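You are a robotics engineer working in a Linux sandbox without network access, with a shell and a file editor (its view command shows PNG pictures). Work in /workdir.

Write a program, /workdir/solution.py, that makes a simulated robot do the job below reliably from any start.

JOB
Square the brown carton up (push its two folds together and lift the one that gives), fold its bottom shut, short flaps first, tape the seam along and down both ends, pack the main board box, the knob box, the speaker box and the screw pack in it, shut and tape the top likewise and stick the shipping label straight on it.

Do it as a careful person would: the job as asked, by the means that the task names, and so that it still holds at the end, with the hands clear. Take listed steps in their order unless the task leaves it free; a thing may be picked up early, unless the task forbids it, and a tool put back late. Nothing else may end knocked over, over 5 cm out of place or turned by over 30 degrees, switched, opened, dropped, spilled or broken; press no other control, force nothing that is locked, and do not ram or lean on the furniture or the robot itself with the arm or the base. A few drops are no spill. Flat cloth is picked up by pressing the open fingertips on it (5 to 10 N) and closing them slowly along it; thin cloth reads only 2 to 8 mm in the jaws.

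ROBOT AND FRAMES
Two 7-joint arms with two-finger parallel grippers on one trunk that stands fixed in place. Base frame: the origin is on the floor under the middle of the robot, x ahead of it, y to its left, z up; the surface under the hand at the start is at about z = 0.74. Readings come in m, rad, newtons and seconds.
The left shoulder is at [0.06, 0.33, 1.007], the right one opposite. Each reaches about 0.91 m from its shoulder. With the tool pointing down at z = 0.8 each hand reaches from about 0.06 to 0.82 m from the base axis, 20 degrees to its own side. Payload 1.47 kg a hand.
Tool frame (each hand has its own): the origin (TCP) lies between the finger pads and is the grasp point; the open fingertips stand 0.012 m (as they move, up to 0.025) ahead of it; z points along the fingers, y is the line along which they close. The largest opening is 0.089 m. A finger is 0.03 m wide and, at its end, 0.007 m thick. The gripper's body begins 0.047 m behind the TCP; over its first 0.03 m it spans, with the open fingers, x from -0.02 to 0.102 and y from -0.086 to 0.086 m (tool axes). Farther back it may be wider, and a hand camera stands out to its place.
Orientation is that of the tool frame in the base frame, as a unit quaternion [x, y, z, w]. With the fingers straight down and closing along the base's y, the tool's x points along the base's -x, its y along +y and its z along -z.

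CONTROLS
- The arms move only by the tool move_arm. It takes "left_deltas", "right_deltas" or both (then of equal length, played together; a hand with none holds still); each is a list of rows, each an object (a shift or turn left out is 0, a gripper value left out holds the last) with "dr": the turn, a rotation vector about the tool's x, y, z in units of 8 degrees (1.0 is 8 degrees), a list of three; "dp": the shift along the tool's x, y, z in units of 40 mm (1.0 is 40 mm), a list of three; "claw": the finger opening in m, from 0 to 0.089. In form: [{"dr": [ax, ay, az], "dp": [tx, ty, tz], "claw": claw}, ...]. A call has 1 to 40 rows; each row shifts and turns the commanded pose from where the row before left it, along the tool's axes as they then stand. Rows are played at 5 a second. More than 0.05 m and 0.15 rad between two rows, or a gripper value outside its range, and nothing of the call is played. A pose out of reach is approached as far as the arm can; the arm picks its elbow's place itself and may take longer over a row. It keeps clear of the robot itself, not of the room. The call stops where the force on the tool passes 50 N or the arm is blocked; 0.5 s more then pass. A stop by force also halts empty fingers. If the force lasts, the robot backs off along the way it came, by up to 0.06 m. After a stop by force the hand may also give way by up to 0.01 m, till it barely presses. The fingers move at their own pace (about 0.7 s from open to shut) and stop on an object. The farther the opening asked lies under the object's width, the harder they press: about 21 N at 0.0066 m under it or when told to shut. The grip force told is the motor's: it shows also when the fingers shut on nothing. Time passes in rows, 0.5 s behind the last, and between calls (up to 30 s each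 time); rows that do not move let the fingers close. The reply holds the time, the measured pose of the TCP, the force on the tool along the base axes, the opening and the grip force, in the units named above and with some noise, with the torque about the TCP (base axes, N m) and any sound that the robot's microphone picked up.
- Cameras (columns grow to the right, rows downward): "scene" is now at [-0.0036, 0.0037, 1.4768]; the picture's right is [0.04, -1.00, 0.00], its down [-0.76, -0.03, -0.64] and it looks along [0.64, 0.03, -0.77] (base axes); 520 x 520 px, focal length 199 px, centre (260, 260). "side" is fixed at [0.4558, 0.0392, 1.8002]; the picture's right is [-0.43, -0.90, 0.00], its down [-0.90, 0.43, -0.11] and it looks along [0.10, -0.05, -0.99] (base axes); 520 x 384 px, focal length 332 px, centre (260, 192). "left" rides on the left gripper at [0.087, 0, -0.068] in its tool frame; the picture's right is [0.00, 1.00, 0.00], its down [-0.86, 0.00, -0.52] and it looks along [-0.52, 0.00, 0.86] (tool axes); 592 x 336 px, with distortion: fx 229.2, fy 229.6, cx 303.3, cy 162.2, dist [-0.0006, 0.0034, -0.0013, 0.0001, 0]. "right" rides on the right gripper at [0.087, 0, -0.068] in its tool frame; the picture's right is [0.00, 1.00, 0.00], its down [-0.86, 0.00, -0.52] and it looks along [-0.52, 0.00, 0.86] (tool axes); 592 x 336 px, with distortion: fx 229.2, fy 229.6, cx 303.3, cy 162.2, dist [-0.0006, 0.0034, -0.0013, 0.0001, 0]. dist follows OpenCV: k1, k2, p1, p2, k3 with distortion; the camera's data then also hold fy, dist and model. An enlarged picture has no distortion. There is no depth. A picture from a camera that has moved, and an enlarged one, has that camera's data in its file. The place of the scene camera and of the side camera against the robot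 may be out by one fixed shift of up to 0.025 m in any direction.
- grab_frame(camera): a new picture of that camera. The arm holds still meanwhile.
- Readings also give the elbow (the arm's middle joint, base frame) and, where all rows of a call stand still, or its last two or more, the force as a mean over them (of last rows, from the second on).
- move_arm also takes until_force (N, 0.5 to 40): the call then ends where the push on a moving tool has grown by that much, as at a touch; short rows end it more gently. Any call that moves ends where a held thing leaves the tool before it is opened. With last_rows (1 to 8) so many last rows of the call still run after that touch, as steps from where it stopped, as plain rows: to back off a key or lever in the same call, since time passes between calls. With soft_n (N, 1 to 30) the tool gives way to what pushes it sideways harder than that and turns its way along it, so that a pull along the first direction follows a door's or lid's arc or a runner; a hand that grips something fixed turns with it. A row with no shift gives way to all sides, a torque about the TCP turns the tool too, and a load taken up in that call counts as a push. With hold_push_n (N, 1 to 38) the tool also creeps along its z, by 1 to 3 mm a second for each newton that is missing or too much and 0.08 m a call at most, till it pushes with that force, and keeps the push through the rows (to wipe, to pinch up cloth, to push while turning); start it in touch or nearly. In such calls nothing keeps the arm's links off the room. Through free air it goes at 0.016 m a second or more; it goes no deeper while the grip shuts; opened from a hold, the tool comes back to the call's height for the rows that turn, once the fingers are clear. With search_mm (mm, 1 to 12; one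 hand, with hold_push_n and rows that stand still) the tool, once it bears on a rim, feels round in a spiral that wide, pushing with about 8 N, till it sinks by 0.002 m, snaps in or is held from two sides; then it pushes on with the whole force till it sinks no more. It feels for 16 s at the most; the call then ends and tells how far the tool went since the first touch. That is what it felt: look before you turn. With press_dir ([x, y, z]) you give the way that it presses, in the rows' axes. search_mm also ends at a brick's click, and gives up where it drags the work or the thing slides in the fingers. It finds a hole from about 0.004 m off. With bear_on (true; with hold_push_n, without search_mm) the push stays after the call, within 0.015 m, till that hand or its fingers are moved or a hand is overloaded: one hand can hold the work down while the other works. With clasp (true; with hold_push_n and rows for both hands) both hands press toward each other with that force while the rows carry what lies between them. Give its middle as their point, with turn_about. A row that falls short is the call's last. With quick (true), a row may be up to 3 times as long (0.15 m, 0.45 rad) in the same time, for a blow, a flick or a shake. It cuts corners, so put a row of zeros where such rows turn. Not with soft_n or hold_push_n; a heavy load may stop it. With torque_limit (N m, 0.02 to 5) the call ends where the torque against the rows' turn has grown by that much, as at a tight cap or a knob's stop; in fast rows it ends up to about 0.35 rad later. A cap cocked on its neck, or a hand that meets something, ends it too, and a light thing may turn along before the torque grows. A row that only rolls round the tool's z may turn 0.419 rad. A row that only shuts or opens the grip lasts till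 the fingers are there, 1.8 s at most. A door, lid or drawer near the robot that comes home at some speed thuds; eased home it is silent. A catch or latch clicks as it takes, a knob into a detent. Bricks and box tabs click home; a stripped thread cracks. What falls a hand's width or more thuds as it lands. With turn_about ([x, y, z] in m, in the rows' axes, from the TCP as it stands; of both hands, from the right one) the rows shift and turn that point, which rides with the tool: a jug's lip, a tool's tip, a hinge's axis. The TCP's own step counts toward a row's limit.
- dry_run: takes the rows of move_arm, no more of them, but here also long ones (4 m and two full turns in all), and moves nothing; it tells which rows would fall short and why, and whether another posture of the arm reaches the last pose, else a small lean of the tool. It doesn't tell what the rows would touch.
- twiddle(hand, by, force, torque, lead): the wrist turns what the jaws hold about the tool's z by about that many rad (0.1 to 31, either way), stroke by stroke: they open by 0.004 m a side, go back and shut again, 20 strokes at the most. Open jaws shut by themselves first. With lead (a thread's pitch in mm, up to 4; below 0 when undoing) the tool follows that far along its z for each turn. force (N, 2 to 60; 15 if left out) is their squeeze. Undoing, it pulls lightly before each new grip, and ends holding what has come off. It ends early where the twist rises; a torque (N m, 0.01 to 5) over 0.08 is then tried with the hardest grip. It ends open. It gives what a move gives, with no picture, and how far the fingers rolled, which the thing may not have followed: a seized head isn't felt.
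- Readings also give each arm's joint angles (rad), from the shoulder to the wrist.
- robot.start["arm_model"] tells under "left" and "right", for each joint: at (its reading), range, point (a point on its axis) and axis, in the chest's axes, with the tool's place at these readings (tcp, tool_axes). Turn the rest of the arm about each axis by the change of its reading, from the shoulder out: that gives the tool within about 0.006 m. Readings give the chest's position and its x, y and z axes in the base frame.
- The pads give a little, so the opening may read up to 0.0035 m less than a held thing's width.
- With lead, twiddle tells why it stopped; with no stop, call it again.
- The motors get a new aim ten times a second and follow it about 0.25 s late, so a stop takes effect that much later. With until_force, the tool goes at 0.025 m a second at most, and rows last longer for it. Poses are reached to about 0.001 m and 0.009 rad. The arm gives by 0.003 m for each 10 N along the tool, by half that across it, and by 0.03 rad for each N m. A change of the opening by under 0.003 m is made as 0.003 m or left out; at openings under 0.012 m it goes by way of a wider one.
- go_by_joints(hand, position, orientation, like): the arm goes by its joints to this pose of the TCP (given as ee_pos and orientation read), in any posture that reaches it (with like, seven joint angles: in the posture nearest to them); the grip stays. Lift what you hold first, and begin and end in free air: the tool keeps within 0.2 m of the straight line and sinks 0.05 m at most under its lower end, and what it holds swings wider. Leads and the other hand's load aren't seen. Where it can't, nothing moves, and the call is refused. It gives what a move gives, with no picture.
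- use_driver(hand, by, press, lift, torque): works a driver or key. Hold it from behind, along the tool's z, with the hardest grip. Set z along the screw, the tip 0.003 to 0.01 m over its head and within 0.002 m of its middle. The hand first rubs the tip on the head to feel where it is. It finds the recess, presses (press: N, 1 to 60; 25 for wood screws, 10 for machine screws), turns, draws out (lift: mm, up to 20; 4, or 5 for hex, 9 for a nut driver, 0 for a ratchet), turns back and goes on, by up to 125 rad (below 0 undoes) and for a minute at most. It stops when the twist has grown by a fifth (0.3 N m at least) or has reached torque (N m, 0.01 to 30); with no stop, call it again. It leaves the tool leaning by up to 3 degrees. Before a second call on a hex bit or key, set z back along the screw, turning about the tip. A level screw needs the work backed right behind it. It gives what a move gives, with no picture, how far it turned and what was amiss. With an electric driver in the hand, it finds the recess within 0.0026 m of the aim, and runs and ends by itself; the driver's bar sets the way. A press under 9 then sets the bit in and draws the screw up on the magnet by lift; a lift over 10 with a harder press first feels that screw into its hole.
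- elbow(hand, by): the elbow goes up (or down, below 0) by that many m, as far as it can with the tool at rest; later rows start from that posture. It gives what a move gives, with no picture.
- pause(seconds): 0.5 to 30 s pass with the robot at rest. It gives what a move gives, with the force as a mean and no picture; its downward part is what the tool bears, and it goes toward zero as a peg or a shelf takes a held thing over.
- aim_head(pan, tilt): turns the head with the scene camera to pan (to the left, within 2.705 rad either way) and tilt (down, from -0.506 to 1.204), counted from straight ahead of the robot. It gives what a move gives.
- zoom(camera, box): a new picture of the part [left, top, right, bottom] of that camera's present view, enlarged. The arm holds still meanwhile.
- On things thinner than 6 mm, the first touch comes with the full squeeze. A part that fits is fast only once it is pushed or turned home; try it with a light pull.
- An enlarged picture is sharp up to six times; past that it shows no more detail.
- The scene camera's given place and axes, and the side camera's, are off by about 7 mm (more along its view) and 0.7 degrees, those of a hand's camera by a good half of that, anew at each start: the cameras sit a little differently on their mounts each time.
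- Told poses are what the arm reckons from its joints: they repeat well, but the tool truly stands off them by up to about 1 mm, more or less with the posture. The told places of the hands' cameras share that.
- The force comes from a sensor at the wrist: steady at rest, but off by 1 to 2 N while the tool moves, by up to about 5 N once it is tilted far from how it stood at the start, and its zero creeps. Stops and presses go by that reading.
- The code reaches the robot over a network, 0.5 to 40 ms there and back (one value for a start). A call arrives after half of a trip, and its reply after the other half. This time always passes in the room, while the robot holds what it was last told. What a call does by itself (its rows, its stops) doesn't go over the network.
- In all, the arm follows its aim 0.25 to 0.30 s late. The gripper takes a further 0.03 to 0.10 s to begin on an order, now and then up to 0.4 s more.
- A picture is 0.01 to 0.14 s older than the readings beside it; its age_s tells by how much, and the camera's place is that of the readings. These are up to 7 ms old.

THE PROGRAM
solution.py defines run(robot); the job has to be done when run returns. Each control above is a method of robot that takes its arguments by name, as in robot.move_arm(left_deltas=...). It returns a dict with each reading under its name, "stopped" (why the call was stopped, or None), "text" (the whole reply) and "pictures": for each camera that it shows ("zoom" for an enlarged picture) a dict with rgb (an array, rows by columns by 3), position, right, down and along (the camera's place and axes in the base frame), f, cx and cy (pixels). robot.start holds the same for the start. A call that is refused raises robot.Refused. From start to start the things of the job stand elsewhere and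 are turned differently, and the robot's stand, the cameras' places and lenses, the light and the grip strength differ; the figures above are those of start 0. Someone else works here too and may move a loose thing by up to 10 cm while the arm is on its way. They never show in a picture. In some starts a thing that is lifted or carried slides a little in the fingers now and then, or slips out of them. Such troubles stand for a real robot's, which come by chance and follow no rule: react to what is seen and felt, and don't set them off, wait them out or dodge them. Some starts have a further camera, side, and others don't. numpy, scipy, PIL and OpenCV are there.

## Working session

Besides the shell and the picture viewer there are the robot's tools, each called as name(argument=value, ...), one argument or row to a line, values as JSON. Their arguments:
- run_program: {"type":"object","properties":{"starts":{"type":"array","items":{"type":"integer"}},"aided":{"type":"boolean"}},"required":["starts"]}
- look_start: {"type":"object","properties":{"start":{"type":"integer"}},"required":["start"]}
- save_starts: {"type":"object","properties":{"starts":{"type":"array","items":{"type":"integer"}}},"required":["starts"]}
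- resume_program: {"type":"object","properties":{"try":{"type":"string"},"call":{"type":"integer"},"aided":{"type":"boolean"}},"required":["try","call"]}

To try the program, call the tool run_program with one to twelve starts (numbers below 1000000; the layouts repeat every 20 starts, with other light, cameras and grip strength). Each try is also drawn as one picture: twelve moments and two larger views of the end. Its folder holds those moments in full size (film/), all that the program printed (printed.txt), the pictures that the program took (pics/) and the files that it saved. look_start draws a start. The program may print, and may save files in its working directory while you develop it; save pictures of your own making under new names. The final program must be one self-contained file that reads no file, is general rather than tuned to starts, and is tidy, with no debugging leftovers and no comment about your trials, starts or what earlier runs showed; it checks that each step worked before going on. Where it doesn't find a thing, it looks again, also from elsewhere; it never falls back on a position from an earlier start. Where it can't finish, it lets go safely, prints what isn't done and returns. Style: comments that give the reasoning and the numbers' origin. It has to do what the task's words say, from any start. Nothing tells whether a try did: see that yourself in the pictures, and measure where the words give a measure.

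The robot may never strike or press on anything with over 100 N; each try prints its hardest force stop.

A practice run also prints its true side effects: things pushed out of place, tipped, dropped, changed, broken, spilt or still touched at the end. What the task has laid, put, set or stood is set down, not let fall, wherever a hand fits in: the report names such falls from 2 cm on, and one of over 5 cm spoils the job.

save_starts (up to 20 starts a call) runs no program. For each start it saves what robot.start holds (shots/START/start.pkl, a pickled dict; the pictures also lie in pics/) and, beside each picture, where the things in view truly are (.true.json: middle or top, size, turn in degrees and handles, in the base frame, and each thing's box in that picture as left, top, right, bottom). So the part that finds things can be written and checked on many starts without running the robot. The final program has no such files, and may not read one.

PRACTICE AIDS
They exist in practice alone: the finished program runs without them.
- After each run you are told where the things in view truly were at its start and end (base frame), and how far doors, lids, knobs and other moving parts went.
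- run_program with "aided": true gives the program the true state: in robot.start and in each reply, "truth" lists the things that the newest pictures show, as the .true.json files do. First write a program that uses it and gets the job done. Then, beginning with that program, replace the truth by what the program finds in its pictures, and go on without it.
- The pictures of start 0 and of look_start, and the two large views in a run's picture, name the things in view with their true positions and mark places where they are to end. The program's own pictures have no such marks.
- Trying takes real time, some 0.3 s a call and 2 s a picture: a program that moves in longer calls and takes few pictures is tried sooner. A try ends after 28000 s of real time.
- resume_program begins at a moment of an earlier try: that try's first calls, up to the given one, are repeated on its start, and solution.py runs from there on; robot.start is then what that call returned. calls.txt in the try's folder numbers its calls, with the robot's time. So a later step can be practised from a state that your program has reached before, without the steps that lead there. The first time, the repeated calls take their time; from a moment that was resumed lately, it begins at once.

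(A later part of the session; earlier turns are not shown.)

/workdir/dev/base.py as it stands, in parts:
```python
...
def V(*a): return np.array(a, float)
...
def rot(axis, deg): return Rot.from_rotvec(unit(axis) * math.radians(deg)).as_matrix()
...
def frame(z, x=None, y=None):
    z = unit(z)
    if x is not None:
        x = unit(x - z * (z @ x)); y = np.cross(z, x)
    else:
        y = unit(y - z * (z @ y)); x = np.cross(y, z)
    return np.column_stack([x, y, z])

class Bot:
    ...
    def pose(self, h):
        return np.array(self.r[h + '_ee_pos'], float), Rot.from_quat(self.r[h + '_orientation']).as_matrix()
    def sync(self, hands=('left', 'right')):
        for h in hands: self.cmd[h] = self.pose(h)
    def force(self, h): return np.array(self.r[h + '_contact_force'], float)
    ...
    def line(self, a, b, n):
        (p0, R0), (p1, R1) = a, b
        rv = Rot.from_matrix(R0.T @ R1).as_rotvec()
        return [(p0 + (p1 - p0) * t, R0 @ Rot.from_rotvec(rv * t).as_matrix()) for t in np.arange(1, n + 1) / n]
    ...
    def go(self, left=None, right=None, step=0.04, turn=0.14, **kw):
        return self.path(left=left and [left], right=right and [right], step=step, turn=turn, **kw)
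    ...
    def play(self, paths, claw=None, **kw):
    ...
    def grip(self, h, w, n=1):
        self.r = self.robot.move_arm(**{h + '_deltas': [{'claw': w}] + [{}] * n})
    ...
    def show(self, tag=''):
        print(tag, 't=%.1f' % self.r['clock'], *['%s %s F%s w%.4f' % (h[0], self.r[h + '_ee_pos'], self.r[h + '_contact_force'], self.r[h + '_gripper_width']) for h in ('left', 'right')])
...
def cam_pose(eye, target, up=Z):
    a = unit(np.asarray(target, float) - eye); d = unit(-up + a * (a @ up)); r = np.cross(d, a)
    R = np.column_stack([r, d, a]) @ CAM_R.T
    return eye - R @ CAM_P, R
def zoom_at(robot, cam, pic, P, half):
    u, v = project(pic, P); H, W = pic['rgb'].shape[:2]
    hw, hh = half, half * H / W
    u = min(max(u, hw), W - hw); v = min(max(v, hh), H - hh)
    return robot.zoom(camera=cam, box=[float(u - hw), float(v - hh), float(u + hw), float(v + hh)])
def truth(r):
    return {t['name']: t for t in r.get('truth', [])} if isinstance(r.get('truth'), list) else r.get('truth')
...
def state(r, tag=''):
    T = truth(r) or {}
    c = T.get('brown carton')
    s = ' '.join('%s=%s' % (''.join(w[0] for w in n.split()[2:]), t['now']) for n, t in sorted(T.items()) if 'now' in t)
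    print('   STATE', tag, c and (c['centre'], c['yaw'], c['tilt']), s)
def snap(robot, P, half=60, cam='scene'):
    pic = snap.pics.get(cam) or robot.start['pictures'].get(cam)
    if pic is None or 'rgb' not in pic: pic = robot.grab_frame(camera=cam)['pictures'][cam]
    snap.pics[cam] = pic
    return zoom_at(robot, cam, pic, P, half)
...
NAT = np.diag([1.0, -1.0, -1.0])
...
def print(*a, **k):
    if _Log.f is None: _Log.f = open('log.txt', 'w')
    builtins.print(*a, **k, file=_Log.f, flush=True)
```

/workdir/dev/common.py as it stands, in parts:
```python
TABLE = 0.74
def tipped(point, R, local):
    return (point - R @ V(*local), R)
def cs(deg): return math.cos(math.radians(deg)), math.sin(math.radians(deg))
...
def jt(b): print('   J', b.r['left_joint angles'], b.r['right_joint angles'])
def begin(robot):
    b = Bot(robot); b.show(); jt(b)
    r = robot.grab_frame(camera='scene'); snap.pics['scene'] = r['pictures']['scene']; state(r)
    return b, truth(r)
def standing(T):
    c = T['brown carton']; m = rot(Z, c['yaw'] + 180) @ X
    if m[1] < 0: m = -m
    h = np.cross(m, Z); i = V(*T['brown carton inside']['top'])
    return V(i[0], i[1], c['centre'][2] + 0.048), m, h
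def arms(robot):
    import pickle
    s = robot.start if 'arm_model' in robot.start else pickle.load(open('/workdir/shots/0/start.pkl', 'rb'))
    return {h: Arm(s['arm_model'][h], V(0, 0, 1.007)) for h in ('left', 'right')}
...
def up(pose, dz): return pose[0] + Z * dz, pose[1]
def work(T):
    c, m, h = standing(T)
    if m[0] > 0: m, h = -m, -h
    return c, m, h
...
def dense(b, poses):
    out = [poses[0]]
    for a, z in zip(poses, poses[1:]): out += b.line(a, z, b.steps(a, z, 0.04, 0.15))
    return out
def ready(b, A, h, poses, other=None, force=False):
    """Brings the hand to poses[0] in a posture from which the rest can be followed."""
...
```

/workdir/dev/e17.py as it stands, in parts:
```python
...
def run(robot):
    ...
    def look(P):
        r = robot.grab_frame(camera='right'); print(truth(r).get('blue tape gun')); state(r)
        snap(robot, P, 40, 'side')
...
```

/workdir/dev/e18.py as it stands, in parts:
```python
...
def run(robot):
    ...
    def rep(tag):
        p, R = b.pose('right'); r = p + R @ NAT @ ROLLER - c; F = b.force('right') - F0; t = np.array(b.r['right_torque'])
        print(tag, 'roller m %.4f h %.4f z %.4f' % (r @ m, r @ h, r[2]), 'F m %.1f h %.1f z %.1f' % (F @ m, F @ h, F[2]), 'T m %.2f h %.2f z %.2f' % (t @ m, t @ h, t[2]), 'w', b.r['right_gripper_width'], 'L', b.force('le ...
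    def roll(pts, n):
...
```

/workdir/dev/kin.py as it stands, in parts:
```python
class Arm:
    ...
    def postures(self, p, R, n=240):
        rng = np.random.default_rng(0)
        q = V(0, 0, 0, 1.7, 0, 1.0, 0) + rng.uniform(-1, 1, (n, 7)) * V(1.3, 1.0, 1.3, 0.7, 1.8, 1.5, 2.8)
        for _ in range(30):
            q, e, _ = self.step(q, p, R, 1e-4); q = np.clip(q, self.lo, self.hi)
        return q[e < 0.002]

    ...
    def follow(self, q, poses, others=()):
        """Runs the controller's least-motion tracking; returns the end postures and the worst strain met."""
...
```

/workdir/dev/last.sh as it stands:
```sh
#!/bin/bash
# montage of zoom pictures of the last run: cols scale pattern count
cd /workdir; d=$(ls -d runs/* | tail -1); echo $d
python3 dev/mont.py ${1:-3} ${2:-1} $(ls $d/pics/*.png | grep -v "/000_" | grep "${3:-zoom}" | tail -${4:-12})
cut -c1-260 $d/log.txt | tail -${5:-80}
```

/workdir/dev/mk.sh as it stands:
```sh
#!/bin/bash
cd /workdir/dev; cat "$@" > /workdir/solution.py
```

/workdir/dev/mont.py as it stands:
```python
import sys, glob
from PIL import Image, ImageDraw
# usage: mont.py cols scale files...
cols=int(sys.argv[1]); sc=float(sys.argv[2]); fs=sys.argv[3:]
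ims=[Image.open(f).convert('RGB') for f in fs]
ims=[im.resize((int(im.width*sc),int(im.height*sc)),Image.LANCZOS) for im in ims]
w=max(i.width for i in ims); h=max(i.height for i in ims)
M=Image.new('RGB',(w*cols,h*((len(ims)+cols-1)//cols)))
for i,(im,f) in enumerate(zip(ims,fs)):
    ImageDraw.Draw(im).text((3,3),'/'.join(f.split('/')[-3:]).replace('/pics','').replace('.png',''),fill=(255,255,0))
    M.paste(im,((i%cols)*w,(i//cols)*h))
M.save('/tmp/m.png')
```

```bash
cd /workdir/dev; cat > e19.py <<'EOF'
ROLLER = V(0.1815, -0.036, -0.009)
def gunpose(roller, m, al):
    h = np.cross(m, Z); ca, sa = cs(al)
    G = np.column_stack([-Z * ca - m * sa, -m * ca + Z * sa, -h])
    return roller - G @ ROLLER, G @ NAT
def run(robot):
    b, T = begin(robot); A = arms(robot)
    m = rot(Z, 190) @ X; h = np.cross(m, Z); c = V(0.5, -0.1655, 0.927)
    F0 = V(-0.2, -0.2, -4.4)
    def G(a, z, al): return gunpose(c + m * a + Z * z, m, al)
    def rep(tag):
        p, R = b.pose('right'); r = p + R @ NAT @ ROLLER - c; F = b.force('right') - F0; t = np.array(b.r['right_torque'])
        print(tag, 'roller m %.4f h %.4f z %.4f' % (r @ m, r @ h, r[2]), 'F m %.1f h %.1f z %.1f' % (F @ m, F @ h, F[2]), 'T m %.2f h %.2f z %.2f' % (t @ m, t @ h, t[2]), 'w', b.r['right_gripper_width'])
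    def roll(pts, n):
        for p in pts:
            g = G(*p); b.play({'right': b.line(b.cmd['right'], g, n) + [g] * 2}); rep('to %s' % (np.round(p, 4),))
    b.cmd['right'] = G(.122, -.06, 56)
    roll([(.14, -.06, 52), (.16, -.06, 42), (.18, -.06, 32), (.2, -.06, 22), (.22, -.06, 15), (.24, -.06, 8)], 3); jt(b)
    b.sync()
    g = V(0.581, -0.57, 0.769); Rg = rot(Z, -13)
    Rh = Rg @ NAT; p = g + Rg @ V(-0.04, -0.017, 0.009)
    b.go(right=(b.cmd['right'][0] - h * 0.15, None))
    b.go(right=(p + Z * 0.2, Rh)); jt(b)
    b.go(right=(p + Z * 0.012, Rh), rest=3); b.show('above')
    b.go(right=(p - Z * 0.01, Rh), step=0.002, until_force=3); b.show('down')
    b.grip('right', 0.045, 2); b.sync(['right']); b.go(right=(p + Z * 0.1, Rh)); print(truth(robot.grab_frame(camera='right')).get('blue tape gun'))
    for _ in range(2): b.sync(['left']); b.go(left=up(b.cmd['left'], 0.03))
    b.go(left=(c + h * 0.25 + Z * 0.15, None), right=(p + Z * 0.3, None))
    r = snap(robot, c, 70); state(r); c, m, h = work(truth(r)); print(c, m, h)
    c0 = c - Z * 0.075; c1 = V(c[0], c[1], TABLE + 0.075 + 0.0045)
    def hand(side, mid, th, lam, out, sgn):
        cl, sl = cs(lam); o = side * h
        R = frame(-o * cl - Z * sl, x=-Z)
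        e = 0.015 if lam >= 0 else -0.015
        Q = rot(h, sgn * th)
        return (mid + Q @ (o * (0.0925 + out) + Z * e) - Q @ R @ V(-e, 0, 0.021), Q @ R)
    def way(side, out, sgn):
        W = []
        for t in np.linspace(0, 1, 19):
            th = 180 * t; ct, st = cs(th)
            z = TABLE + 0.02 + 0.117 * st + (0.112 * ct if ct > 0 else -0.079 * ct)
            z = max(z, TABLE + 0.18) if 30 < th < 150 else z
            W.append(hand(side, V(c[0], c[1], z), th, 30 - 60 * t, out, sgn))
        return W
    best = {}
    for sgn in (1, -1):
        for hd, side in (('left', 1), ('right', -1)):
            path = dense(b, [up(hand(side, c0, 0, 30, 0.05, sgn), 0.15), hand(side, c0, 0, 30, 0.02, sgn)] + way(side, 0, sgn))
            Q = A[hd].postures(*path[0]); Q1, s = A[hd].follow(Q, path); k = np.argmin(s)
            print(sgn, hd, s[k], Q[k].round(2), Q1[k].round(2)); best[sgn] = best.get(sgn, 0) + s[k]
    sgn = min(best, key=best.get)
    for hd, side in (('left', 1), ('right', -1)):
        ready(b, A, hd, [up(hand(side, c0, 0, 30, 0.05, sgn), 0.15), hand(side, c0, 0, 30, 0.02, sgn)] + way(side, 0, sgn))
    def both(*a): return dict(left=hand(1, *a, sgn), right=hand(-1, *a, sgn))
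    b.go(**both(c0, 0, 30, 0.02), claw=0.06, rest=2); b.show('near'); snap(robot, c0, 80); f0 = b.force('left') - b.force('right')
    for out in (0.006, 0.003, 0.001, -0.001, -0.003, -0.005, -0.007):
        b.go(**both(c0, 0, 30, out), step=0.003, rest=2); b.show('out %g' % out); state(b.r)
        if (b.force('left') - b.force('right') - f0) @ h / 2 > 8: break
    L, R = way(1, out, sgn), way(-1, out, sgn)
    for i in range(0, 19, 4):
        if not b.path(left=L[i:i + 4], right=R[i:i + 4], step=0.012, turn=0.09, rest=2): return
        b.show('turn'); state(snap(robot, c0, 80))
    for dz in (0.01, 0.004, 0.001, -0.001):
        b.go(**both(c1 + Z * dz, 180, -30, out), step=0.004, rest=2); b.show('dz %g' % dz); state(b.r)
    b.go(**both(c1, 180, -30, 0.03), step=0.004, rest=2); b.show('free'); r = snap(robot, c0, 80); state(r); jt(b)
    print(truth(r)['brown carton inside'])
EOF
./mk.sh base.py kin.py common.py e19.py
```

```text
(no output)
```

resume_program(
  try="025_start10",
  call=189,
  aided=true,
)

```text
start 10: the program ran to its end; ended at 474 s after 44 calls; force stops 0; side effects: none; picture: runs/026_start10/film.png
truly, at the start (base frame, m): brown carton middle [0.445, -0.116, 0.742], turned -88.0 degrees; main board box middle [0.423, 0.09, 0.753], turned 17.0 degrees; brown carton inside top [0.403, -0.117, 0.833], turned -88.0 degrees; knob box middle [0.45, 0.229, 0.754], turned 26.0 degrees; speaker box middle [0.584, 0.296, 0.755], turned 97.0 degrees; screw pack middle [0.566, 0.136, 0.756], turned -119.0 degrees; shipping label middle [0.676, 0.129, 0.815], turned -84.0 degrees; brown carton left wall middle [0.444, -0.091, 0.749], turned to 2.0 degrees (shut 90.0, open 0.0); brown carton left bottom flap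 middle [0.354, -0.094, 0.749], turned to 0.0 degrees (shut 90.0, open 0.0); brown carton front bottom flap middle [0.351, -0.119, 0.742], turned to 0.0 degrees (shut 90.0, open 0.0); brown carton left top flap middle [0.534, -0.087, 0.749], turned to 0.0 degrees (shut 90.0, open 0.0); brown carton front top flap middle [0.539, -0.112, 0.742], turned to 0.0 degrees (shut 90.0, open 0.0); brown carton back wall middle [0.452, -0.295, 0.752], turned to 178.0 degrees (shut 90.0, open 0.0); brown carton back bottom flap middle [0.358, -0.299, 0.752], turned to 0.0 degrees (shut 90.0, open 0.0); brown carton back top flap middle [0.546, -0.292, 0.752], turned to 0.0 degrees (shut 90.0, open 0.0); label feeder middle [0.702, 0.131, 0.777], turned -84.0 degrees
truly, at the end (base frame, m): brown carton middle [0.517, -0.256, 0.79], turned -169.0 degrees; main board box middle [0.424, 0.083, 0.753], turned 17.0 degrees; brown carton inside top [0.5, -0.166, 0.748], turned -169.0 degrees; knob box middle [0.45, 0.229, 0.754], turned 26.0 degrees; speaker box middle [0.584, 0.296, 0.755], turned 97.0 degrees; screw pack middle [0.566, 0.136, 0.756], turned -119.0 degrees; shipping label middle [0.676, 0.129, 0.815], turned -84.0 degrees; brown carton back wall middle [0.476, -0.077, 0.79], turned to 92.1 degrees (shut 90.0, open 0.0); brown carton back top flap middle [0.476, -0.077, 0.884], turned to -0.6 degrees (shut 90.0, open 0.0); brown carton front top flap middle [0.517, -0.255, 0.884], turned to 1.4 degrees (shut 90.0, open 0.0); brown carton front bottom flap middle [0.508, -0.211, 0.742], turned to 90.0 degrees (shut 90.0, open 0.0); brown carton back bottom flap middle [0.485, -0.122, 0.742], turned to 90.0 degrees (shut 90.0, open 0.0); brown carton left bottom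 flap middle [0.567, -0.155, 0.745], turned to 89.8 degrees (shut 90.0, open 0.0); brown carton right bottom flap middle [0.426, -0.179, 0.745], turned to 89.8 degrees (shut 90.0, open 0.0); brown carton left wall middle [0.611, -0.144, 0.79], turned to 87.9 degrees (shut 90.0, open 0.0); brown carton left top flap middle [0.611, -0.144, 0.88], turned to -0.0 degrees (shut 90.0, open 0.0)
truly, parts that move: brown carton left wall turns from 90 (shut) to 0 (open) degrees: 2 at the start, 2 to 87.9 on the way, 87.9 at the end; brown carton left bottom flap turns from 90 (shut) to 0 (open) degrees: 0 at the start, 0 to 90 on the way, 89.8 at the end; brown carton front bottom flap turns from 90 (shut) to 0 (open) degrees: 0 at the start, 0 to 90.3 on the way, 90 at the end; brown carton left top flap turns from 90 (shut) to 0 (open) degrees: 0 at the start, 0 to 0 on the way, -0 at the end; brown carton front top flap turns from 90 (shut) to 0 (open) degrees: 0 at the start, 0 to 1.6 on the way, 1.4 at the end; brown carton back wall turns from 90 (shut) to 0 (open) degrees: 178 at the start, 92.1 to 178 on the way, 92.1 at the end; brown carton back bottom flap turns from 90 (shut) to 0 (open) degrees: 0 at the start, 0 to 90.3 on the way, 90 at the end; brown carton back top flap turns from 90 (shut) to 0 (open) degrees: 0 at the start, -2.4 to 0 on the way, -0.6 at the end
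```

```bash
cd /workdir; dev/last.sh 3 0.7 zoom 9 90
```

```text
runs/026_start10
 t=400.9 l [0.4599, -0.0974, 0.9497] F[-1.9, -0.5, 17.5] w0.0000 r [0.2501, -0.2152, 0.9984] F[-4.5, -0.6, -4.0] w0.0220
   J [0.508, 0.145, 0.258, 2.112, 0.74, 0.469, -2.813] [-0.623, -0.237, 0.026, 2.777, 0.906, 1.981, -0.487]
   STATE  ([0.516, -0.258, 0.879], 11.0, 90) bbf=90.3 btf=-2.0 bw=92.1 fbf=90.2 lbf=90.0 lw=87.9 rbf=90.0 rw=87.9
to [ 0.14 -0.06 52.  ] roller m 0.1416 h 0.0024 z -0.0598 F m -0.3 h 0.2 z -0.1 T m -0.00 h 0.25 z 0.00 w 0.022
to [ 0.16 -0.06 42.  ] roller m 0.1606 h 0.0021 z -0.0587 F m 0.1 h 0.2 z -0.3 T m -0.03 h 0.25 z -0.05 w 0.022
to [ 0.18 -0.06 32.  ] roller m 0.1810 h 0.0024 z -0.0587 F m -0.1 h 0.1 z -0.1 T m -0.01 h 0.22 z -0.03 w 0.022
to [ 0.2  -0.06 22.  ] roller m 0.2012 h 0.0027 z -0.0584 F m 0.2 h 0.2 z -0.1 T m -0.01 h 0.19 z -0.07 w 0.022
   !! ['heard: snap']
to [ 0.22 -0.06 15.  ] roller m 0.2205 h 0.0023 z -0.0592 F m -0.0 h 0.1 z 0.1 T m 0.03 h 0.16 z -0.04 w 0.022
to [ 0.24 -0.06  8.  ] roller m 0.2404 h 0.0028 z -0.0592 F m 0.0 h 0.3 z -0.5 T m -0.05 h 0.14 z -0.05 w 0.022
   J [0.508, 0.145, 0.258, 2.112, 0.738, 0.469, -2.813] [-0.654, -0.33, 0.089, 2.688, 1.011, 2.089, 0.478]
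   J [0.508, 0.145, 0.258, 2.112, 0.738, 0.469, -2.813] [-0.52, 0.223, 0.045, 1.728, -0.012, 1.196, -0.239]
above t=417.1 l [0.46, -0.0972, 0.9497] F[-2.1, 0.1, 17.4] w0.0000 r [0.5356, -0.5793, 0.7899] F[0.0, -0.1, -4.3] w0.0220
   !! ['stopped in row 9 (right hand): the force on the tool changed by as much as was asked']
down t=419.4 l [0.46, -0.0971, 0.9497] F[-1.9, -0.1, 17.4] w0.0000 r [0.5355, -0.5788, 0.7784] F[0.0, 0.0, -2.8] w0.0220
{'name': 'blue tape gun', 'centre': [0.578, -0.572, 0.769], 'size': [0.307, 0.125, 0.058], 'yaw': -13.0, 'tilt': 0, 'foot_top_z': [0.74, 0.798], 'handles': [[0.483, -0.567, 0.769]]}
   STATE  ([0.516, -0.256, 0.879], 11.0, 90) bbf=90.3 btf=-0.7 bw=92.1 fbf=90.1 lbf=90.0 lw=87.9 rbf=90.0 rw=87.9
[ 0.499 -0.166  0.927] [-0.9816 -0.1908  0.    ] [-0.1908  0.9816 -0.    ]
1 left 0.2619325587707023 [-0.62 -0.26  0.99  2.33  1.56  0.98  1.16] [-0.56  1.12  1.35  1.96  2.4  -0.19  2.63]
1 right 8.636996404455129 [ 0.53  0.94 -1.5   1.61  1.43  2.45  0.57] [ 0.65  1.11 -1.31  1.85  1.52  2.22  3.52]
-1 left 0.10727721834333925 [-0.52 -0.22  0.91  2.33  1.54  0.94  1.16] [-0.04  0.39  0.65  2.22  1.83  0.54 -2.56]
-1 right 0.17080640865820762 [-0.21  0.36 -0.25  1.67  0.88  1.84  0.82] [-0.37  0.52  0.09  1.91  0.85  1.44 -2.5 ]
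   ready left direct 60.50 best 0.11 [-0.52 -0.22  0.91  2.33  1.54  0.94  1.16] [-0.04  0.39  0.65  2.22  1.83  0.54 -2.56]
   lowest 1.015 arm gap 0.566
   J [-0.44, -0.201, 0.838, 2.332, 1.524, 0.915, 1.164] [-0.55, 0.211, 0.084, 1.464, -0.017, 1.464, -0.241]
   ready right direct 0.18 best 0.17 [-0.12  0.38 -0.36  1.66  0.9   1.87  0.8 ] [-0.27  0.52 -0.03  1.91  0.89  1.47 -2.53]
near t=441.3 l [0.4728, -0.0301, 0.8647] F[-0.1, -0.5, -0.5] w0.0599 r [0.5257, -0.3015, 0.8652] F[-0.2, 0.0, 0.0] w0.0596
out 0.006 t=443.3 l [0.4758, -0.0444, 0.8642] F[-0.1, -0.5, -0.5] w0.0599 r [0.5221, -0.2876, 0.8649] F[0.1, -0.1, -0.3] w0.0596
   STATE  ([0.516, -0.256, 0.879], 11.0, 90) bbf=90.3 btf=-0.7 bw=92.1 fbf=90.1 ftf=1.6 lbf=90.0 lw=87.9 rbf=90.0 rw=87.9
out 0.003 t=444.4 l [0.4753, -0.0465, 0.8643] F[-0.2, -0.5, -0.4] w0.0599 r [0.5223, -0.2854, 0.8647] F[-0.1, -0.1, -0.2] w0.0596
   STATE  ([0.516, -0.256, 0.879], 11.0, 90) bbf=90.3 btf=-0.7 bw=92.1 fbf=90.1 ftf=1.6 lbf=90.0 lw=87.9 rbf=90.0 rw=87.9
out 0.001 t=445.6 l [0.4767, -0.0492, 0.865] F[-0.6, 0.7, -0.9] w0.0605 r [0.5218, -0.2829, 0.8639] F[0.6, -1.3, -0.8] w0.0596
   STATE  ([0.516, -0.257, 0.879], 11.0, 90) bbf=90.2 btf=-0.7 bw=92.1 fbf=90.1 ftf=1.4 lbf=90.0 lw=87.9 rbf=90.0 rw=87.9
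out -0.001 t=446.7 l [0.4769, -0.0494, 0.865] F[-1.2, 3.0, -0.1] w0.0605 r [0.5222, -0.2829, 0.8639] F[0.5, -3.7, -0.9] w0.0596
   STATE  ([0.517, -0.257, 0.879], 11.0, 90) bbf=90.2 btf=-0.7 bw=92.1 fbf=90.1 ftf=1.4 lbf=90.0 lw=87.9 rbf=90.0 rw=87.9
out -0.003 t=447.9 l [0.4777, -0.0499, 0.8649] F[-2.2, 6.1, 0.9] w0.0608 r [0.5223, -0.2832, 0.864] F[1.4, -6.1, -1.3] w0.0599
   STATE  ([0.517, -0.257, 0.879], 11.0, 90) bbf=90.2 btf=-0.7 bw=92.1 fbf=90.1 ftf=1.4 lbf=90.0 lw=87.9 rbf=90.0 rw=87.9
out -0.005 t=449.6 l [0.4783, -0.0503, 0.8642] F[-2.5, 8.2, 0.1] w0.0608 r [0.5225, -0.2833, 0.8649] F[2.3, -9.0, -1.0] w0.0605
   STATE  ([0.518, -0.257, 0.88], 10.0, 90) bbf=90.2 btf=-0.6 bw=92.1 fbf=90.1 ftf=1.4 lbf=90.0 lw=87.9 rbf=90.0 rw=87.9
turn t=452.7 l [0.4742, -0.0513, 0.9212] F[-2.2, 8.7, -1.6] w0.0608 r [0.5182, -0.2827, 0.9229] F[2.0, -9.1, -0.7] w0.0605
   STATE  ([0.504, -0.259, 0.939], 11.0, 90) bbf=90.2 btf=-0.6 bw=92.1 fbf=90.1 ftf=1.4 lbf=89.9 lw=87.9 rbf=89.9 rw=87.9
turn t=456.1 l [0.4769, -0.0534, 0.9191] F[-2.2, 8.6, -1.1] w0.0608 r [0.5194, -0.2802, 0.9208] F[1.6, -9.2, -0.3] w0.0605
   STATE  ([0.492, -0.262, 0.928], 11.0, 90) bbf=90.2 btf=-0.6 bw=92.1 fbf=90.1 ftf=1.4 lbf=89.9 lw=87.9 rbf=89.9 rw=87.9
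turn t=459.5 l [0.4826, -0.0521, 0.9198] F[-1.5, 8.6, -0.9] w0.0608 r [0.5238, -0.2789, 0.9203] F[1.2, -9.0, -0.2] w0.0608
   STATE  ([0.492, -0.261, 0.909], -169.0, 90) bbf=90.1 btf=-0.6 bw=92.1 fbf=90.1 ftf=1.4 lbf=89.9 lw=87.9 rbf=89.9 rw=87.9
turn t=462.9 l [0.4832, -0.0495, 0.8933] F[-1.6, 7.9, -1.4] w0.0605 r [0.5258, -0.2812, 0.8935] F[1.2, -8.5, -0.8] w0.0605
   STATE  ([0.505, -0.259, 0.862], -170.0, 90) bbf=90.1 btf=-0.6 bw=92.1 fbf=90.1 ftf=1.4 lbf=89.9 ltf=-0.0 lw=87.9 rbf=89.9 rw=87.9
turn t=465.6 l [0.4783, -0.0498, 0.8504] F[-1.4, 8.0, -1.1] w0.0605 r [0.5221, -0.2833, 0.8515] F[1.4, -8.5, -0.9] w0.0605
   STATE  ([0.518, -0.257, 0.811], -169.0, 90) bbf=90.1 btf=-0.6 bw=92.1 fbf=90.1 ftf=1.4 lbf=89.8 ltf=-0.0 lw=87.9 rbf=89.8
dz 0.01 t=467.2 l [0.4785, -0.0497, 0.8414] F[-1.8, 8.0, -1.1] w0.0605 r [0.5218, -0.2831, 0.8423] F[1.5, -8.5, -0.9] w0.0605
   STATE  ([0.518, -0.257, 0.802], -170.0, 90) bbf=90.1 btf=-0.6 bw=92.1 fbf=90.1 ftf=1.4 lbf=89.8 ltf=-0.0 lw=87.9 rbf=89.8 rw=87.9
dz 0.004 t=468.6 l [0.4788, -0.0499, 0.835] F[-1.8, 7.9, -1.2] w0.0605 r [0.5223, -0.2831, 0.8363] F[1.6, -8.7, -0.9] w0.0605
   STATE  ([0.518, -0.257, 0.796], -170.0, 90) bbf=90.1 btf=-0.6 bw=92.1 fbf=90.1 ftf=1.4 lbf=89.8 ltf=-0.0 lw=87.9 rbf=89.8 rw=87.9
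dz 0.001 t=469.7 l [0.4787, -0.0496, 0.8321] F[-1.6, 7.9, -1.1] w0.0605 r [0.5222, -0.2831, 0.8332] F[1.6, -8.5, -0.8] w0.0605
   STATE  ([0.518, -0.257, 0.793], -170.0, 90) bbf=90.1 btf=-0.6 bw=92.1 fbf=90.1 ftf=1.4 lbf=89.8 ltf=-0.0 lw=87.9 rbf=89.8 rw=87.9
dz -0.001 t=470.9 l [0.4788, -0.0499, 0.8306] F[-1.9, 8.0, -0.8] w0.0605 r [0.5221, -0.2836, 0.8318] F[1.5, -8.5, -0.4] w0.0605
   STATE  ([0.518, -0.257, 0.791], -170.0, 90) bbf=90.0 btf=-0.6 bw=92.1 fbf=90.0 ftf=1.4 lbf=89.8 ltf=-0.0 lw=87.9 rbf=89.8 rw=87.9
free t=473.6 l [0.4711, -0.0208, 0.8325] F[-0.1, -0.5, -0.6] w0.0596 r [0.5266, -0.3109, 0.8325] F[-0.2, 0.1, -0.4] w0.0596
   STATE  ([0.517, -0.256, 0.79], -169.0, 90) bbf=90.0 btf=-0.6 bw=92.1 fbf=90.0 ftf=1.4 lbf=89.8 ltf=-0.0 lw=87.9 rbf=89.8
   J [0.0, 0.372, 0.52, 2.281, 1.834, 0.639, -2.616] [-0.73, 0.639, 0.449, 1.862, 0.634, 1.337, -2.407]
{'name': 'brown carton inside', 'top': [0.5, -0.166, 0.748], 'size': [0.218, 0.168], 'yaw': -169.0}
```

View /tmp/m.png

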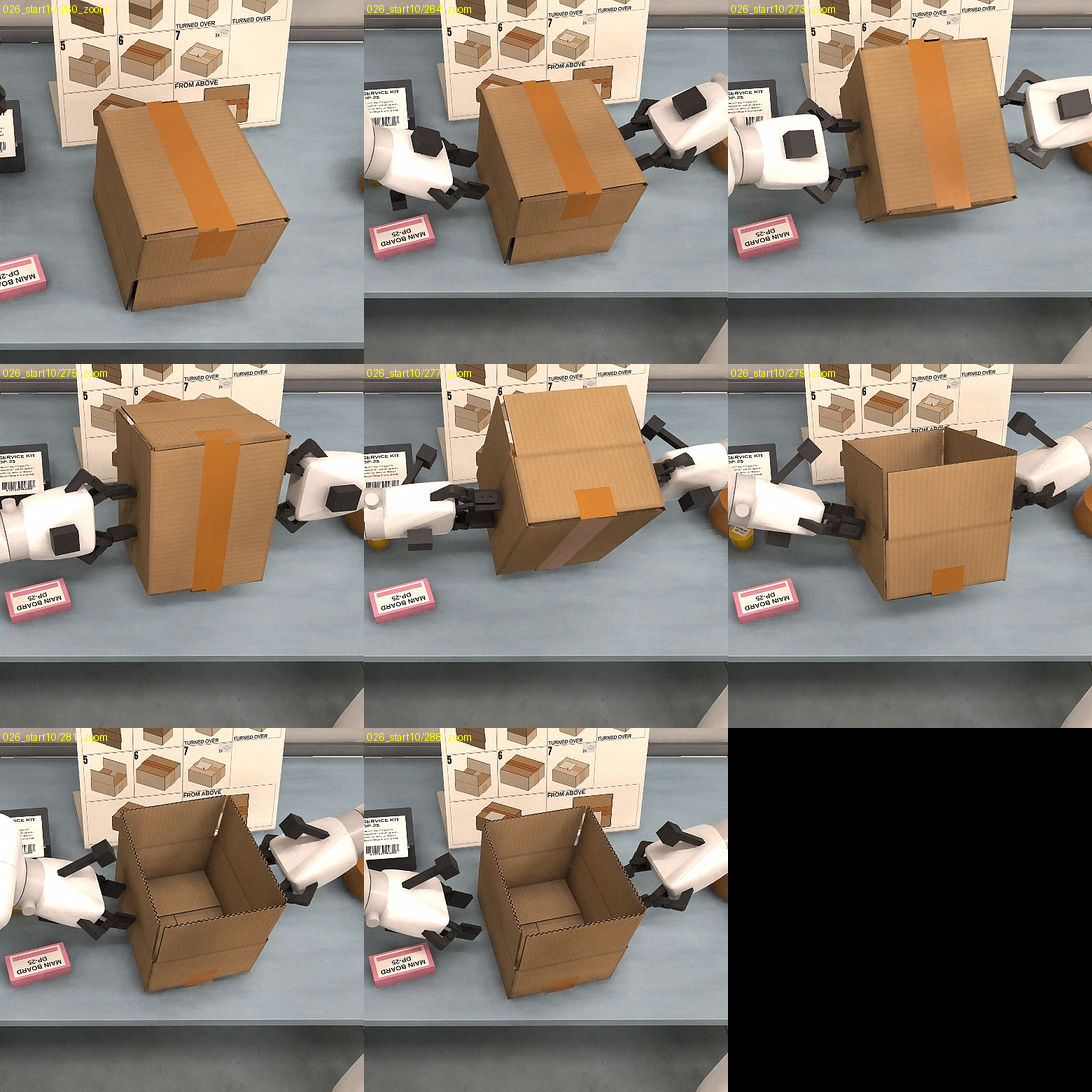

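```bash
cd /workdir
sed -n 195,215p runs/026_start10/calls.txt; cd dev; cat > e20.py <<'EOF'
def run(robot):
    b, T = begin(robot); A = arms(robot)
    c, m, h = work(T); print(c, m, h)
    L = T['shipping label']; o = V(*L['centre']); f = rot(Z, L['yaw'] + 90) @ X; s = np.cross(Z, f)
    def lab(tag):
        r = robot.grab_frame(camera='left'); print(tag, truth(r).get('shipping label'), b.force('left'), b.r['left_gripper_width'])
    def hold(p, f, pitch):
        cp, sp = cs(pitch); R = frame(f * cp - Z * sp, x=-np.cross(Z, f))
        return tipped(p, R, (0, 0, 0.0243))
    e = o - f * 0.057
    P = cam_pose(e + s * 0.16 - f * 0.06 + Z * 0.06, e)
    ready(b, A, 'left', [up(P, 0.2), P]); b.go(left=P); r = robot.grab_frame(camera='left'); zoom_at(robot, 'left', r['pictures']['left'], o, 130)
    b.go(left=up(P, 0.2))
    ready(b, A, 'left', [up(hold(e - f * 0.03, f, 25), 0.2), hold(e - f * 0.03, f, 25), hold(e + f * 0.016 - Z * 0.004, f, 25)])
    b.go(left=hold(e - f * 0.02 + Z * 0.012, f, 25), claw=0.025); jt(b); b.show('before')
    b.go(left=hold(e + f * 0.016 - Z * 0.004, f, 25), step=0.008, rest=2); b.show('at'); lab('at'); snap(robot, o, 35)
    b.grip('left', 0.0, 2); b.show('shut'); lab('shut'); snap(robot, o, 35)
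    for k in range(1, 6):
        b.go(left=hold(e + f * (0.016 - 0.022 * k) + Z * 0.004 * k, f, 25), step=0.006, rest=2); b.show('pull %d' % k); lab('pull')
    snap(robot, o - f * 0.1, 45)
    b.go(left=up(b.cmd['left'], 0.2), rest=3); lab('up'); snap(robot, o - f * 0.1 + Z * 0.2, 60)
    print(robot.pause(seconds=1)['text'])
EOF
./mk.sh base.py kin.py common.py e20.py
```

```text
195 408.8 s move_arm
196 410.3 s move_arm
197 411.8 s move_arm
198 414.9 s move_arm
199 417.1 s move_arm
200 419.4 s move_arm
201 420.9 s move_arm
202 422.9 s move_arm
203 422.9 s grab_frame
204 423.7 s move_arm
205 424.4 s move_arm
206 426.3 s move_arm
207 426.3 s zoom
208 435.0 s go_by_joints
209 438.8 s move_arm
210 441.3 s move_arm
211 441.3 s zoom
212 443.3 s move_arm
213 444.4 s move_arm
214 445.6 s move_arm
215 446.7 s move_arm
```

resume_program(
  try="026_start10",
  call=207,
  aided=true,
)

```text
start 10: the program ran to its end; ended at 455 s after 29 calls; force stops 0; side effects: sk label is still touched; picture: runs/027_start10/film.png
truly, at the start (base frame, m): brown carton middle [0.445, -0.116, 0.742], turned -88.0 degrees; main board box middle [0.423, 0.09, 0.753], turned 17.0 degrees; brown carton inside top [0.403, -0.117, 0.833], turned -88.0 degrees; knob box middle [0.45, 0.229, 0.754], turned 26.0 degrees; speaker box middle [0.584, 0.296, 0.755], turned 97.0 degrees; screw pack middle [0.566, 0.136, 0.756], turned -119.0 degrees; shipping label middle [0.676, 0.129, 0.815], turned -84.0 degrees; brown carton left wall middle [0.444, -0.091, 0.749], turned to 2.0 degrees (shut 90.0, open 0.0); brown carton left bottom flap middle [0.354, -0.094, 0.749], turned to 0.0 degrees (shut 90.0, open 0.0); brown carton front bottom flap middle [0.351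, -0.119, 0.742], turned to 0.0 degrees (shut 90.0, open 0.0); brown carton left top flap middle [0.534, -0.087, 0.749], turned to 0.0 degrees (shut 90.0, open 0.0); brown carton front top flap middle [0.539, -0.112, 0.742], turned to 0.0 degrees (shut 90.0, open 0.0); brown carton back wall middle [0.452, -0.295, 0.752], turned to 178.0 degrees (shut 90.0, open 0.0); brown carton back bottom flap middle [0.358, -0.299, 0.752], turned to 0.0 degrees (shut 90.0, open 0.0); brown carton back top flap middle [0.546, -0.292, 0.752], turned to 0.0 degrees (shut 90.0, open 0.0); label feeder middle [0.702, 0.131, 0.777], turned -84.0 degrees
truly, at the end (base frame, m): brown carton middle [0.516, -0.257, 0.879], turned 11.0 degrees; main board box middle [0.424, 0.083, 0.753], turned 17.0 degrees; brown carton inside top [0.499, -0.166, 0.921], turned 11.0 degrees; knob box middle [0.45, 0.229, 0.754], turned 26.0 degrees; speaker box middle [0.585, 0.296, 0.755], turned 97.0 degrees; screw pack middle [0.566, 0.136, 0.756], turned -119.0 degrees; shipping label middle [0.557, 0.118, 1.008], turned -85.0 degrees; brown carton back wall middle [0.488, -0.075, 0.879], turned to 92.1 degrees (shut 90.0, open 0.0); brown carton back bottom flap middle [0.496, -0.12, 0.927], turned to 90.3 degrees (shut 90.0, open 0.0); brown carton right bottom flap middle [0.571, -0.151, 0.923], turned to 90.0 degrees (shut 90.0, open 0.0); blue tape gun middle [0.582, -0.573, 0.769], turned -13.0 degrees; brown carton back top flap middle [0.488, -0.074, 0.785], turned to -0.8 degrees (shut 90.0, open 0.0); brown carton left bottom flap middle [0.432, -0.181, 0.923], turned to 90.0 degrees (shut 90.0, open 0.0); brown carton right wall middle [0.617, -0.144, 0.879], turned to 87.9 degrees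 (shut 90.0, open 0.0); label feeder middle [0.702, 0.131, 0.777], turned -84.0 degrees; brown carton front bottom flap middle [0.507, -0.212, 0.927], turned to 90.1 degrees (shut 90.0, open 0.0)
truly, parts that move: brown carton left wall turns from 90 (shut) to 0 (open) degrees: 2 at the start, 2 to 87.9 on the way, 87.9 at the end; brown carton left bottom flap turns from 90 (shut) to 0 (open) degrees: 0 at the start, 0 to 90 on the way, 90 at the end; brown carton front bottom flap turns from 90 (shut) to 0 (open) degrees: 0 at the start, 0 to 90.2 on the way, 90.1 at the end; brown carton left top flap turns from 90 (shut) to 0 (open) degrees: 0 at the start, 0 to 0 on the way, 0 at the end; brown carton front top flap turns from 90 (shut) to 0 (open) degrees: 0 at the start, 0 to 0 on the way, 0 at the end; brown carton back wall turns from 90 (shut) to 0 (open) degrees: 178 at the start, 92.1 to 178 on the way, 92.1 at the end; brown carton back bottom flap turns from 90 (shut) to 0 (open) degrees: 0 at the start, 0 to 90.3 on the way, 90.3 at the end; brown carton back top flap turns from 90 (shut) to 0 (open) degrees: 0 at the start, -2 to 0 on the way, -0.8 at the end
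```

```bash
cd /workdir; dev/last.sh 3 0.9 "zoom\|left" 12 90
```

```text
runs/027_start10
 t=426.1 l [0.4572, 0.0811, 1.0765] F[0.2, -0.8, -0.1] w0.0000 r [0.5386, -0.5775, 1.0755] F[0.3, -0.2, -1.3] w0.0445
   J [0.33, -0.291, 0.016, 2.182, 0.627, 1.012, -2.896] [-0.541, 0.213, 0.075, 1.466, -0.017, 1.461, -0.237]
   STATE  ([0.516, -0.257, 0.879], 11.0, 90) bbf=90.3 btf=-0.8 bw=92.1 fbf=90.1 lbf=90.0 lw=87.9 rbf=90.0 rw=87.9
[ 0.499 -0.166  0.927] [-0.9816 -0.1908  0.    ] [-0.1908  0.9816 -0.    ]
   ready left direct 2.47 best 0.74 [ 0.67  0.48 -0.94  2.32  2.11  1.93 -2.5 ] [ 0.41  1.08 -0.64  2.1   2.3   2.19 -2.73]
   lowest 0.994 arm gap 0.604
   J [0.623, 0.45, -0.89, 2.32, 2.084, 1.897, -2.51] [-0.541, 0.211, 0.077, 1.466, -0.017, 1.463, -0.237]
   !! ['the left wrist leant on something, up to 27 N', 'stopped in row 5 (left hand): the arm was blocked (hand on something outside); the commanded pose is now the measured one']
   !! ['the left wrist leant on something, up to 7 N']
   ready left direct 30.68 best 0.10 [-0.27 -0.17  0.75  2.32 -1.71  0.46  0.53] [-0.18  0.56  0.71  2.23 -2.34  0.99  0.93]
   lowest 0.819 arm gap 0.569
   J [-0.185, -0.155, 0.668, 2.323, -1.724, 0.48, 0.539] [-0.539, 0.213, 0.077, 1.464, -0.019, 1.463, -0.236]
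   J [-0.138, 0.421, 0.716, 2.344, -2.267, 0.97, 0.979] [-0.539, 0.211, 0.077, 1.464, -0.017, 1.463, -0.236]
before t=439.1 l [0.5763, 0.1191, 0.8369] F[-0.2, -0.6, -0.7] w0.0248 r [0.5389, -0.5763, 1.0774] F[0.0, -0.3, -0.2] w0.0448
at t=441.2 l [0.6136, 0.1224, 0.8207] F[0.0, -0.6, -0.7] w0.0248 r [0.5389, -0.5763, 1.0774] F[0.1, -0.1, -0.3] w0.0448
at {'name': 'shipping label', 'centre': [0.676, 0.129, 0.815], 'size': [0.092, 0.114, 0.0], 'yaw': -84.0, 'tilt': 0, 'foot_top_z': [0.814, 0.816]} [ 0.  -0.6 -0.7] 0.0248
shut t=442.8 l [0.615, 0.1223, 0.8309] F[-7.8, 4.1, 14.3] w0.0016 r [0.5384, -0.5763, 1.0776] F[0.0, 0.0, -0.4] w0.0448
shut {'name': 'shipping label', 'centre': [0.677, 0.129, 0.822], 'size': [0.092, 0.114, 0.0], 'yaw': -84.0, 'tilt': 0, 'foot_top_z': [0.815, 0.828]} [-7.8  4.1 14.3] 0.0016
pull 1 t=444.6 l [0.5923, 0.1196, 0.829] F[-0.2, -0.7, -0.8] w0.0004 r [0.5387, -0.5764, 1.0774] F[0.1, 0.1, -0.2] w0.0448
pull {'name': 'shipping label', 'centre': [0.648, 0.125, 0.832], 'size': [0.092, 0.114, 0.0], 'yaw': -85.0, 'tilt': 39, 'foot_top_z': [0.808, 0.855]} [-0.2 -0.7 -0.8] 0.0004
pull 2 t=446.3 l [0.5724, 0.1194, 0.8354] F[5.6, -0.6, -0.7] w0.0004 r [0.5388, -0.5763, 1.0774] F[0.0, 0.0, -0.4] w0.0448
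pull {'name': 'shipping label', 'centre': [0.636, 0.125, 0.823], 'size': [0.092, 0.114, 0.0], 'yaw': -85.0, 'tilt': 1, 'foot_top_z': [0.815, 0.832]} [ 5.6 -0.6 -0.7] 0.0004
pull 3 t=448.1 l [0.548, 0.1162, 0.8383] F[0.1, -0.7, -0.7] w0.0004 r [0.5387, -0.5763, 1.0775] F[0.0, -0.1, -0.5] w0.0448
pull {'name': 'shipping label', 'centre': [0.611, 0.122, 0.824], 'size': [0.092, 0.114, 0.0], 'yaw': -85.0, 'tilt': 5, 'foot_top_z': [0.813, 0.835]} [ 0.1 -0.7 -0.7] 0.0004
pull 4 t=449.9 l [0.5256, 0.1136, 0.841] F[-0.1, -0.7, -0.8] w0.0004 r [0.5386, -0.5764, 1.0775] F[-0.1, -0.1, -0.4] w0.0448
pull {'name': 'shipping label', 'centre': [0.589, 0.119, 0.825], 'size': [0.092, 0.114, 0.0], 'yaw': -85.0, 'tilt': 11, 'foot_top_z': [0.813, 0.838]} [-0.1 -0.7 -0.8] 0.0004
pull 5 t=451.6 l [0.5038, 0.1102, 0.8457] F[0.2, -0.6, -0.6] w0.0004 r [0.5387, -0.5763, 1.0775] F[0.0, -0.2, -0.4] w0.0448
pull {'name': 'shipping label', 'centre': [0.558, 0.115, 0.809], 'size': [0.092, 0.114, 0.0], 'yaw': -85.0, 'tilt': 39, 'foot_top_z': [0.775, 0.842]} [ 0.2 -0.6 -0.6] 0.0004
up {'name': 'shipping label', 'centre': [0.557, 0.118, 1.008], 'size': [0.092, 0.114, 0.0], 'yaw': -85.0, 'tilt': 39, 'foot_top_z': [0.975, 1.042]} [-0.1 -0.7 -0.7] 0.0004
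clock: 455.3
left_ee_pos: [0.5032, 0.1126, 1.0454]
left_orientation: [0.626, -0.564, 0.361, -0.399]
left_contact_force: [-0.1, -0.7, -0.8]
left_mean force: [-0.09, -0.66, -0.82]
left_torque: [0.04, -0.11, 0.06]
left_gripper_width: 0.0004
left_gripper_force: 20.2
left_joint angles: [-0.124, -0.436, 0.654, 2.492, -1.452, 0.387, 0.393]
left_elbow: [-0.0209, 0.288, 1.2899]
right_ee_pos: [0.5387, -0.5763, 1.0775]
right_orientation: [0.993, -0.114, 0.001, 0.002]
right_contact_force: [-0.2, 0.0, -0.2]
right_mean force: [-0.07, 0.04, -0.39]
right_torque: [-0.01, -0.02, 0.0]
right_gripper_width: 0.0448
right_gripper_force: 0.0
right_joint angles: [-0.539, 0.211, 0.077, 1.464, -0.017, 1.463, -0.236]
right_elbow: [0.159, -0.384, 1.2822]
chest position: [-0.0001, 0.0001, 1.0071]
chest axes: [[1.0, 0.0, 0.0], [0.0, 1.0, 0.0], [0.0, 0.0, 1.0]]
head pan, tilt: [0.0, 0.956]
stops so far: 1
```

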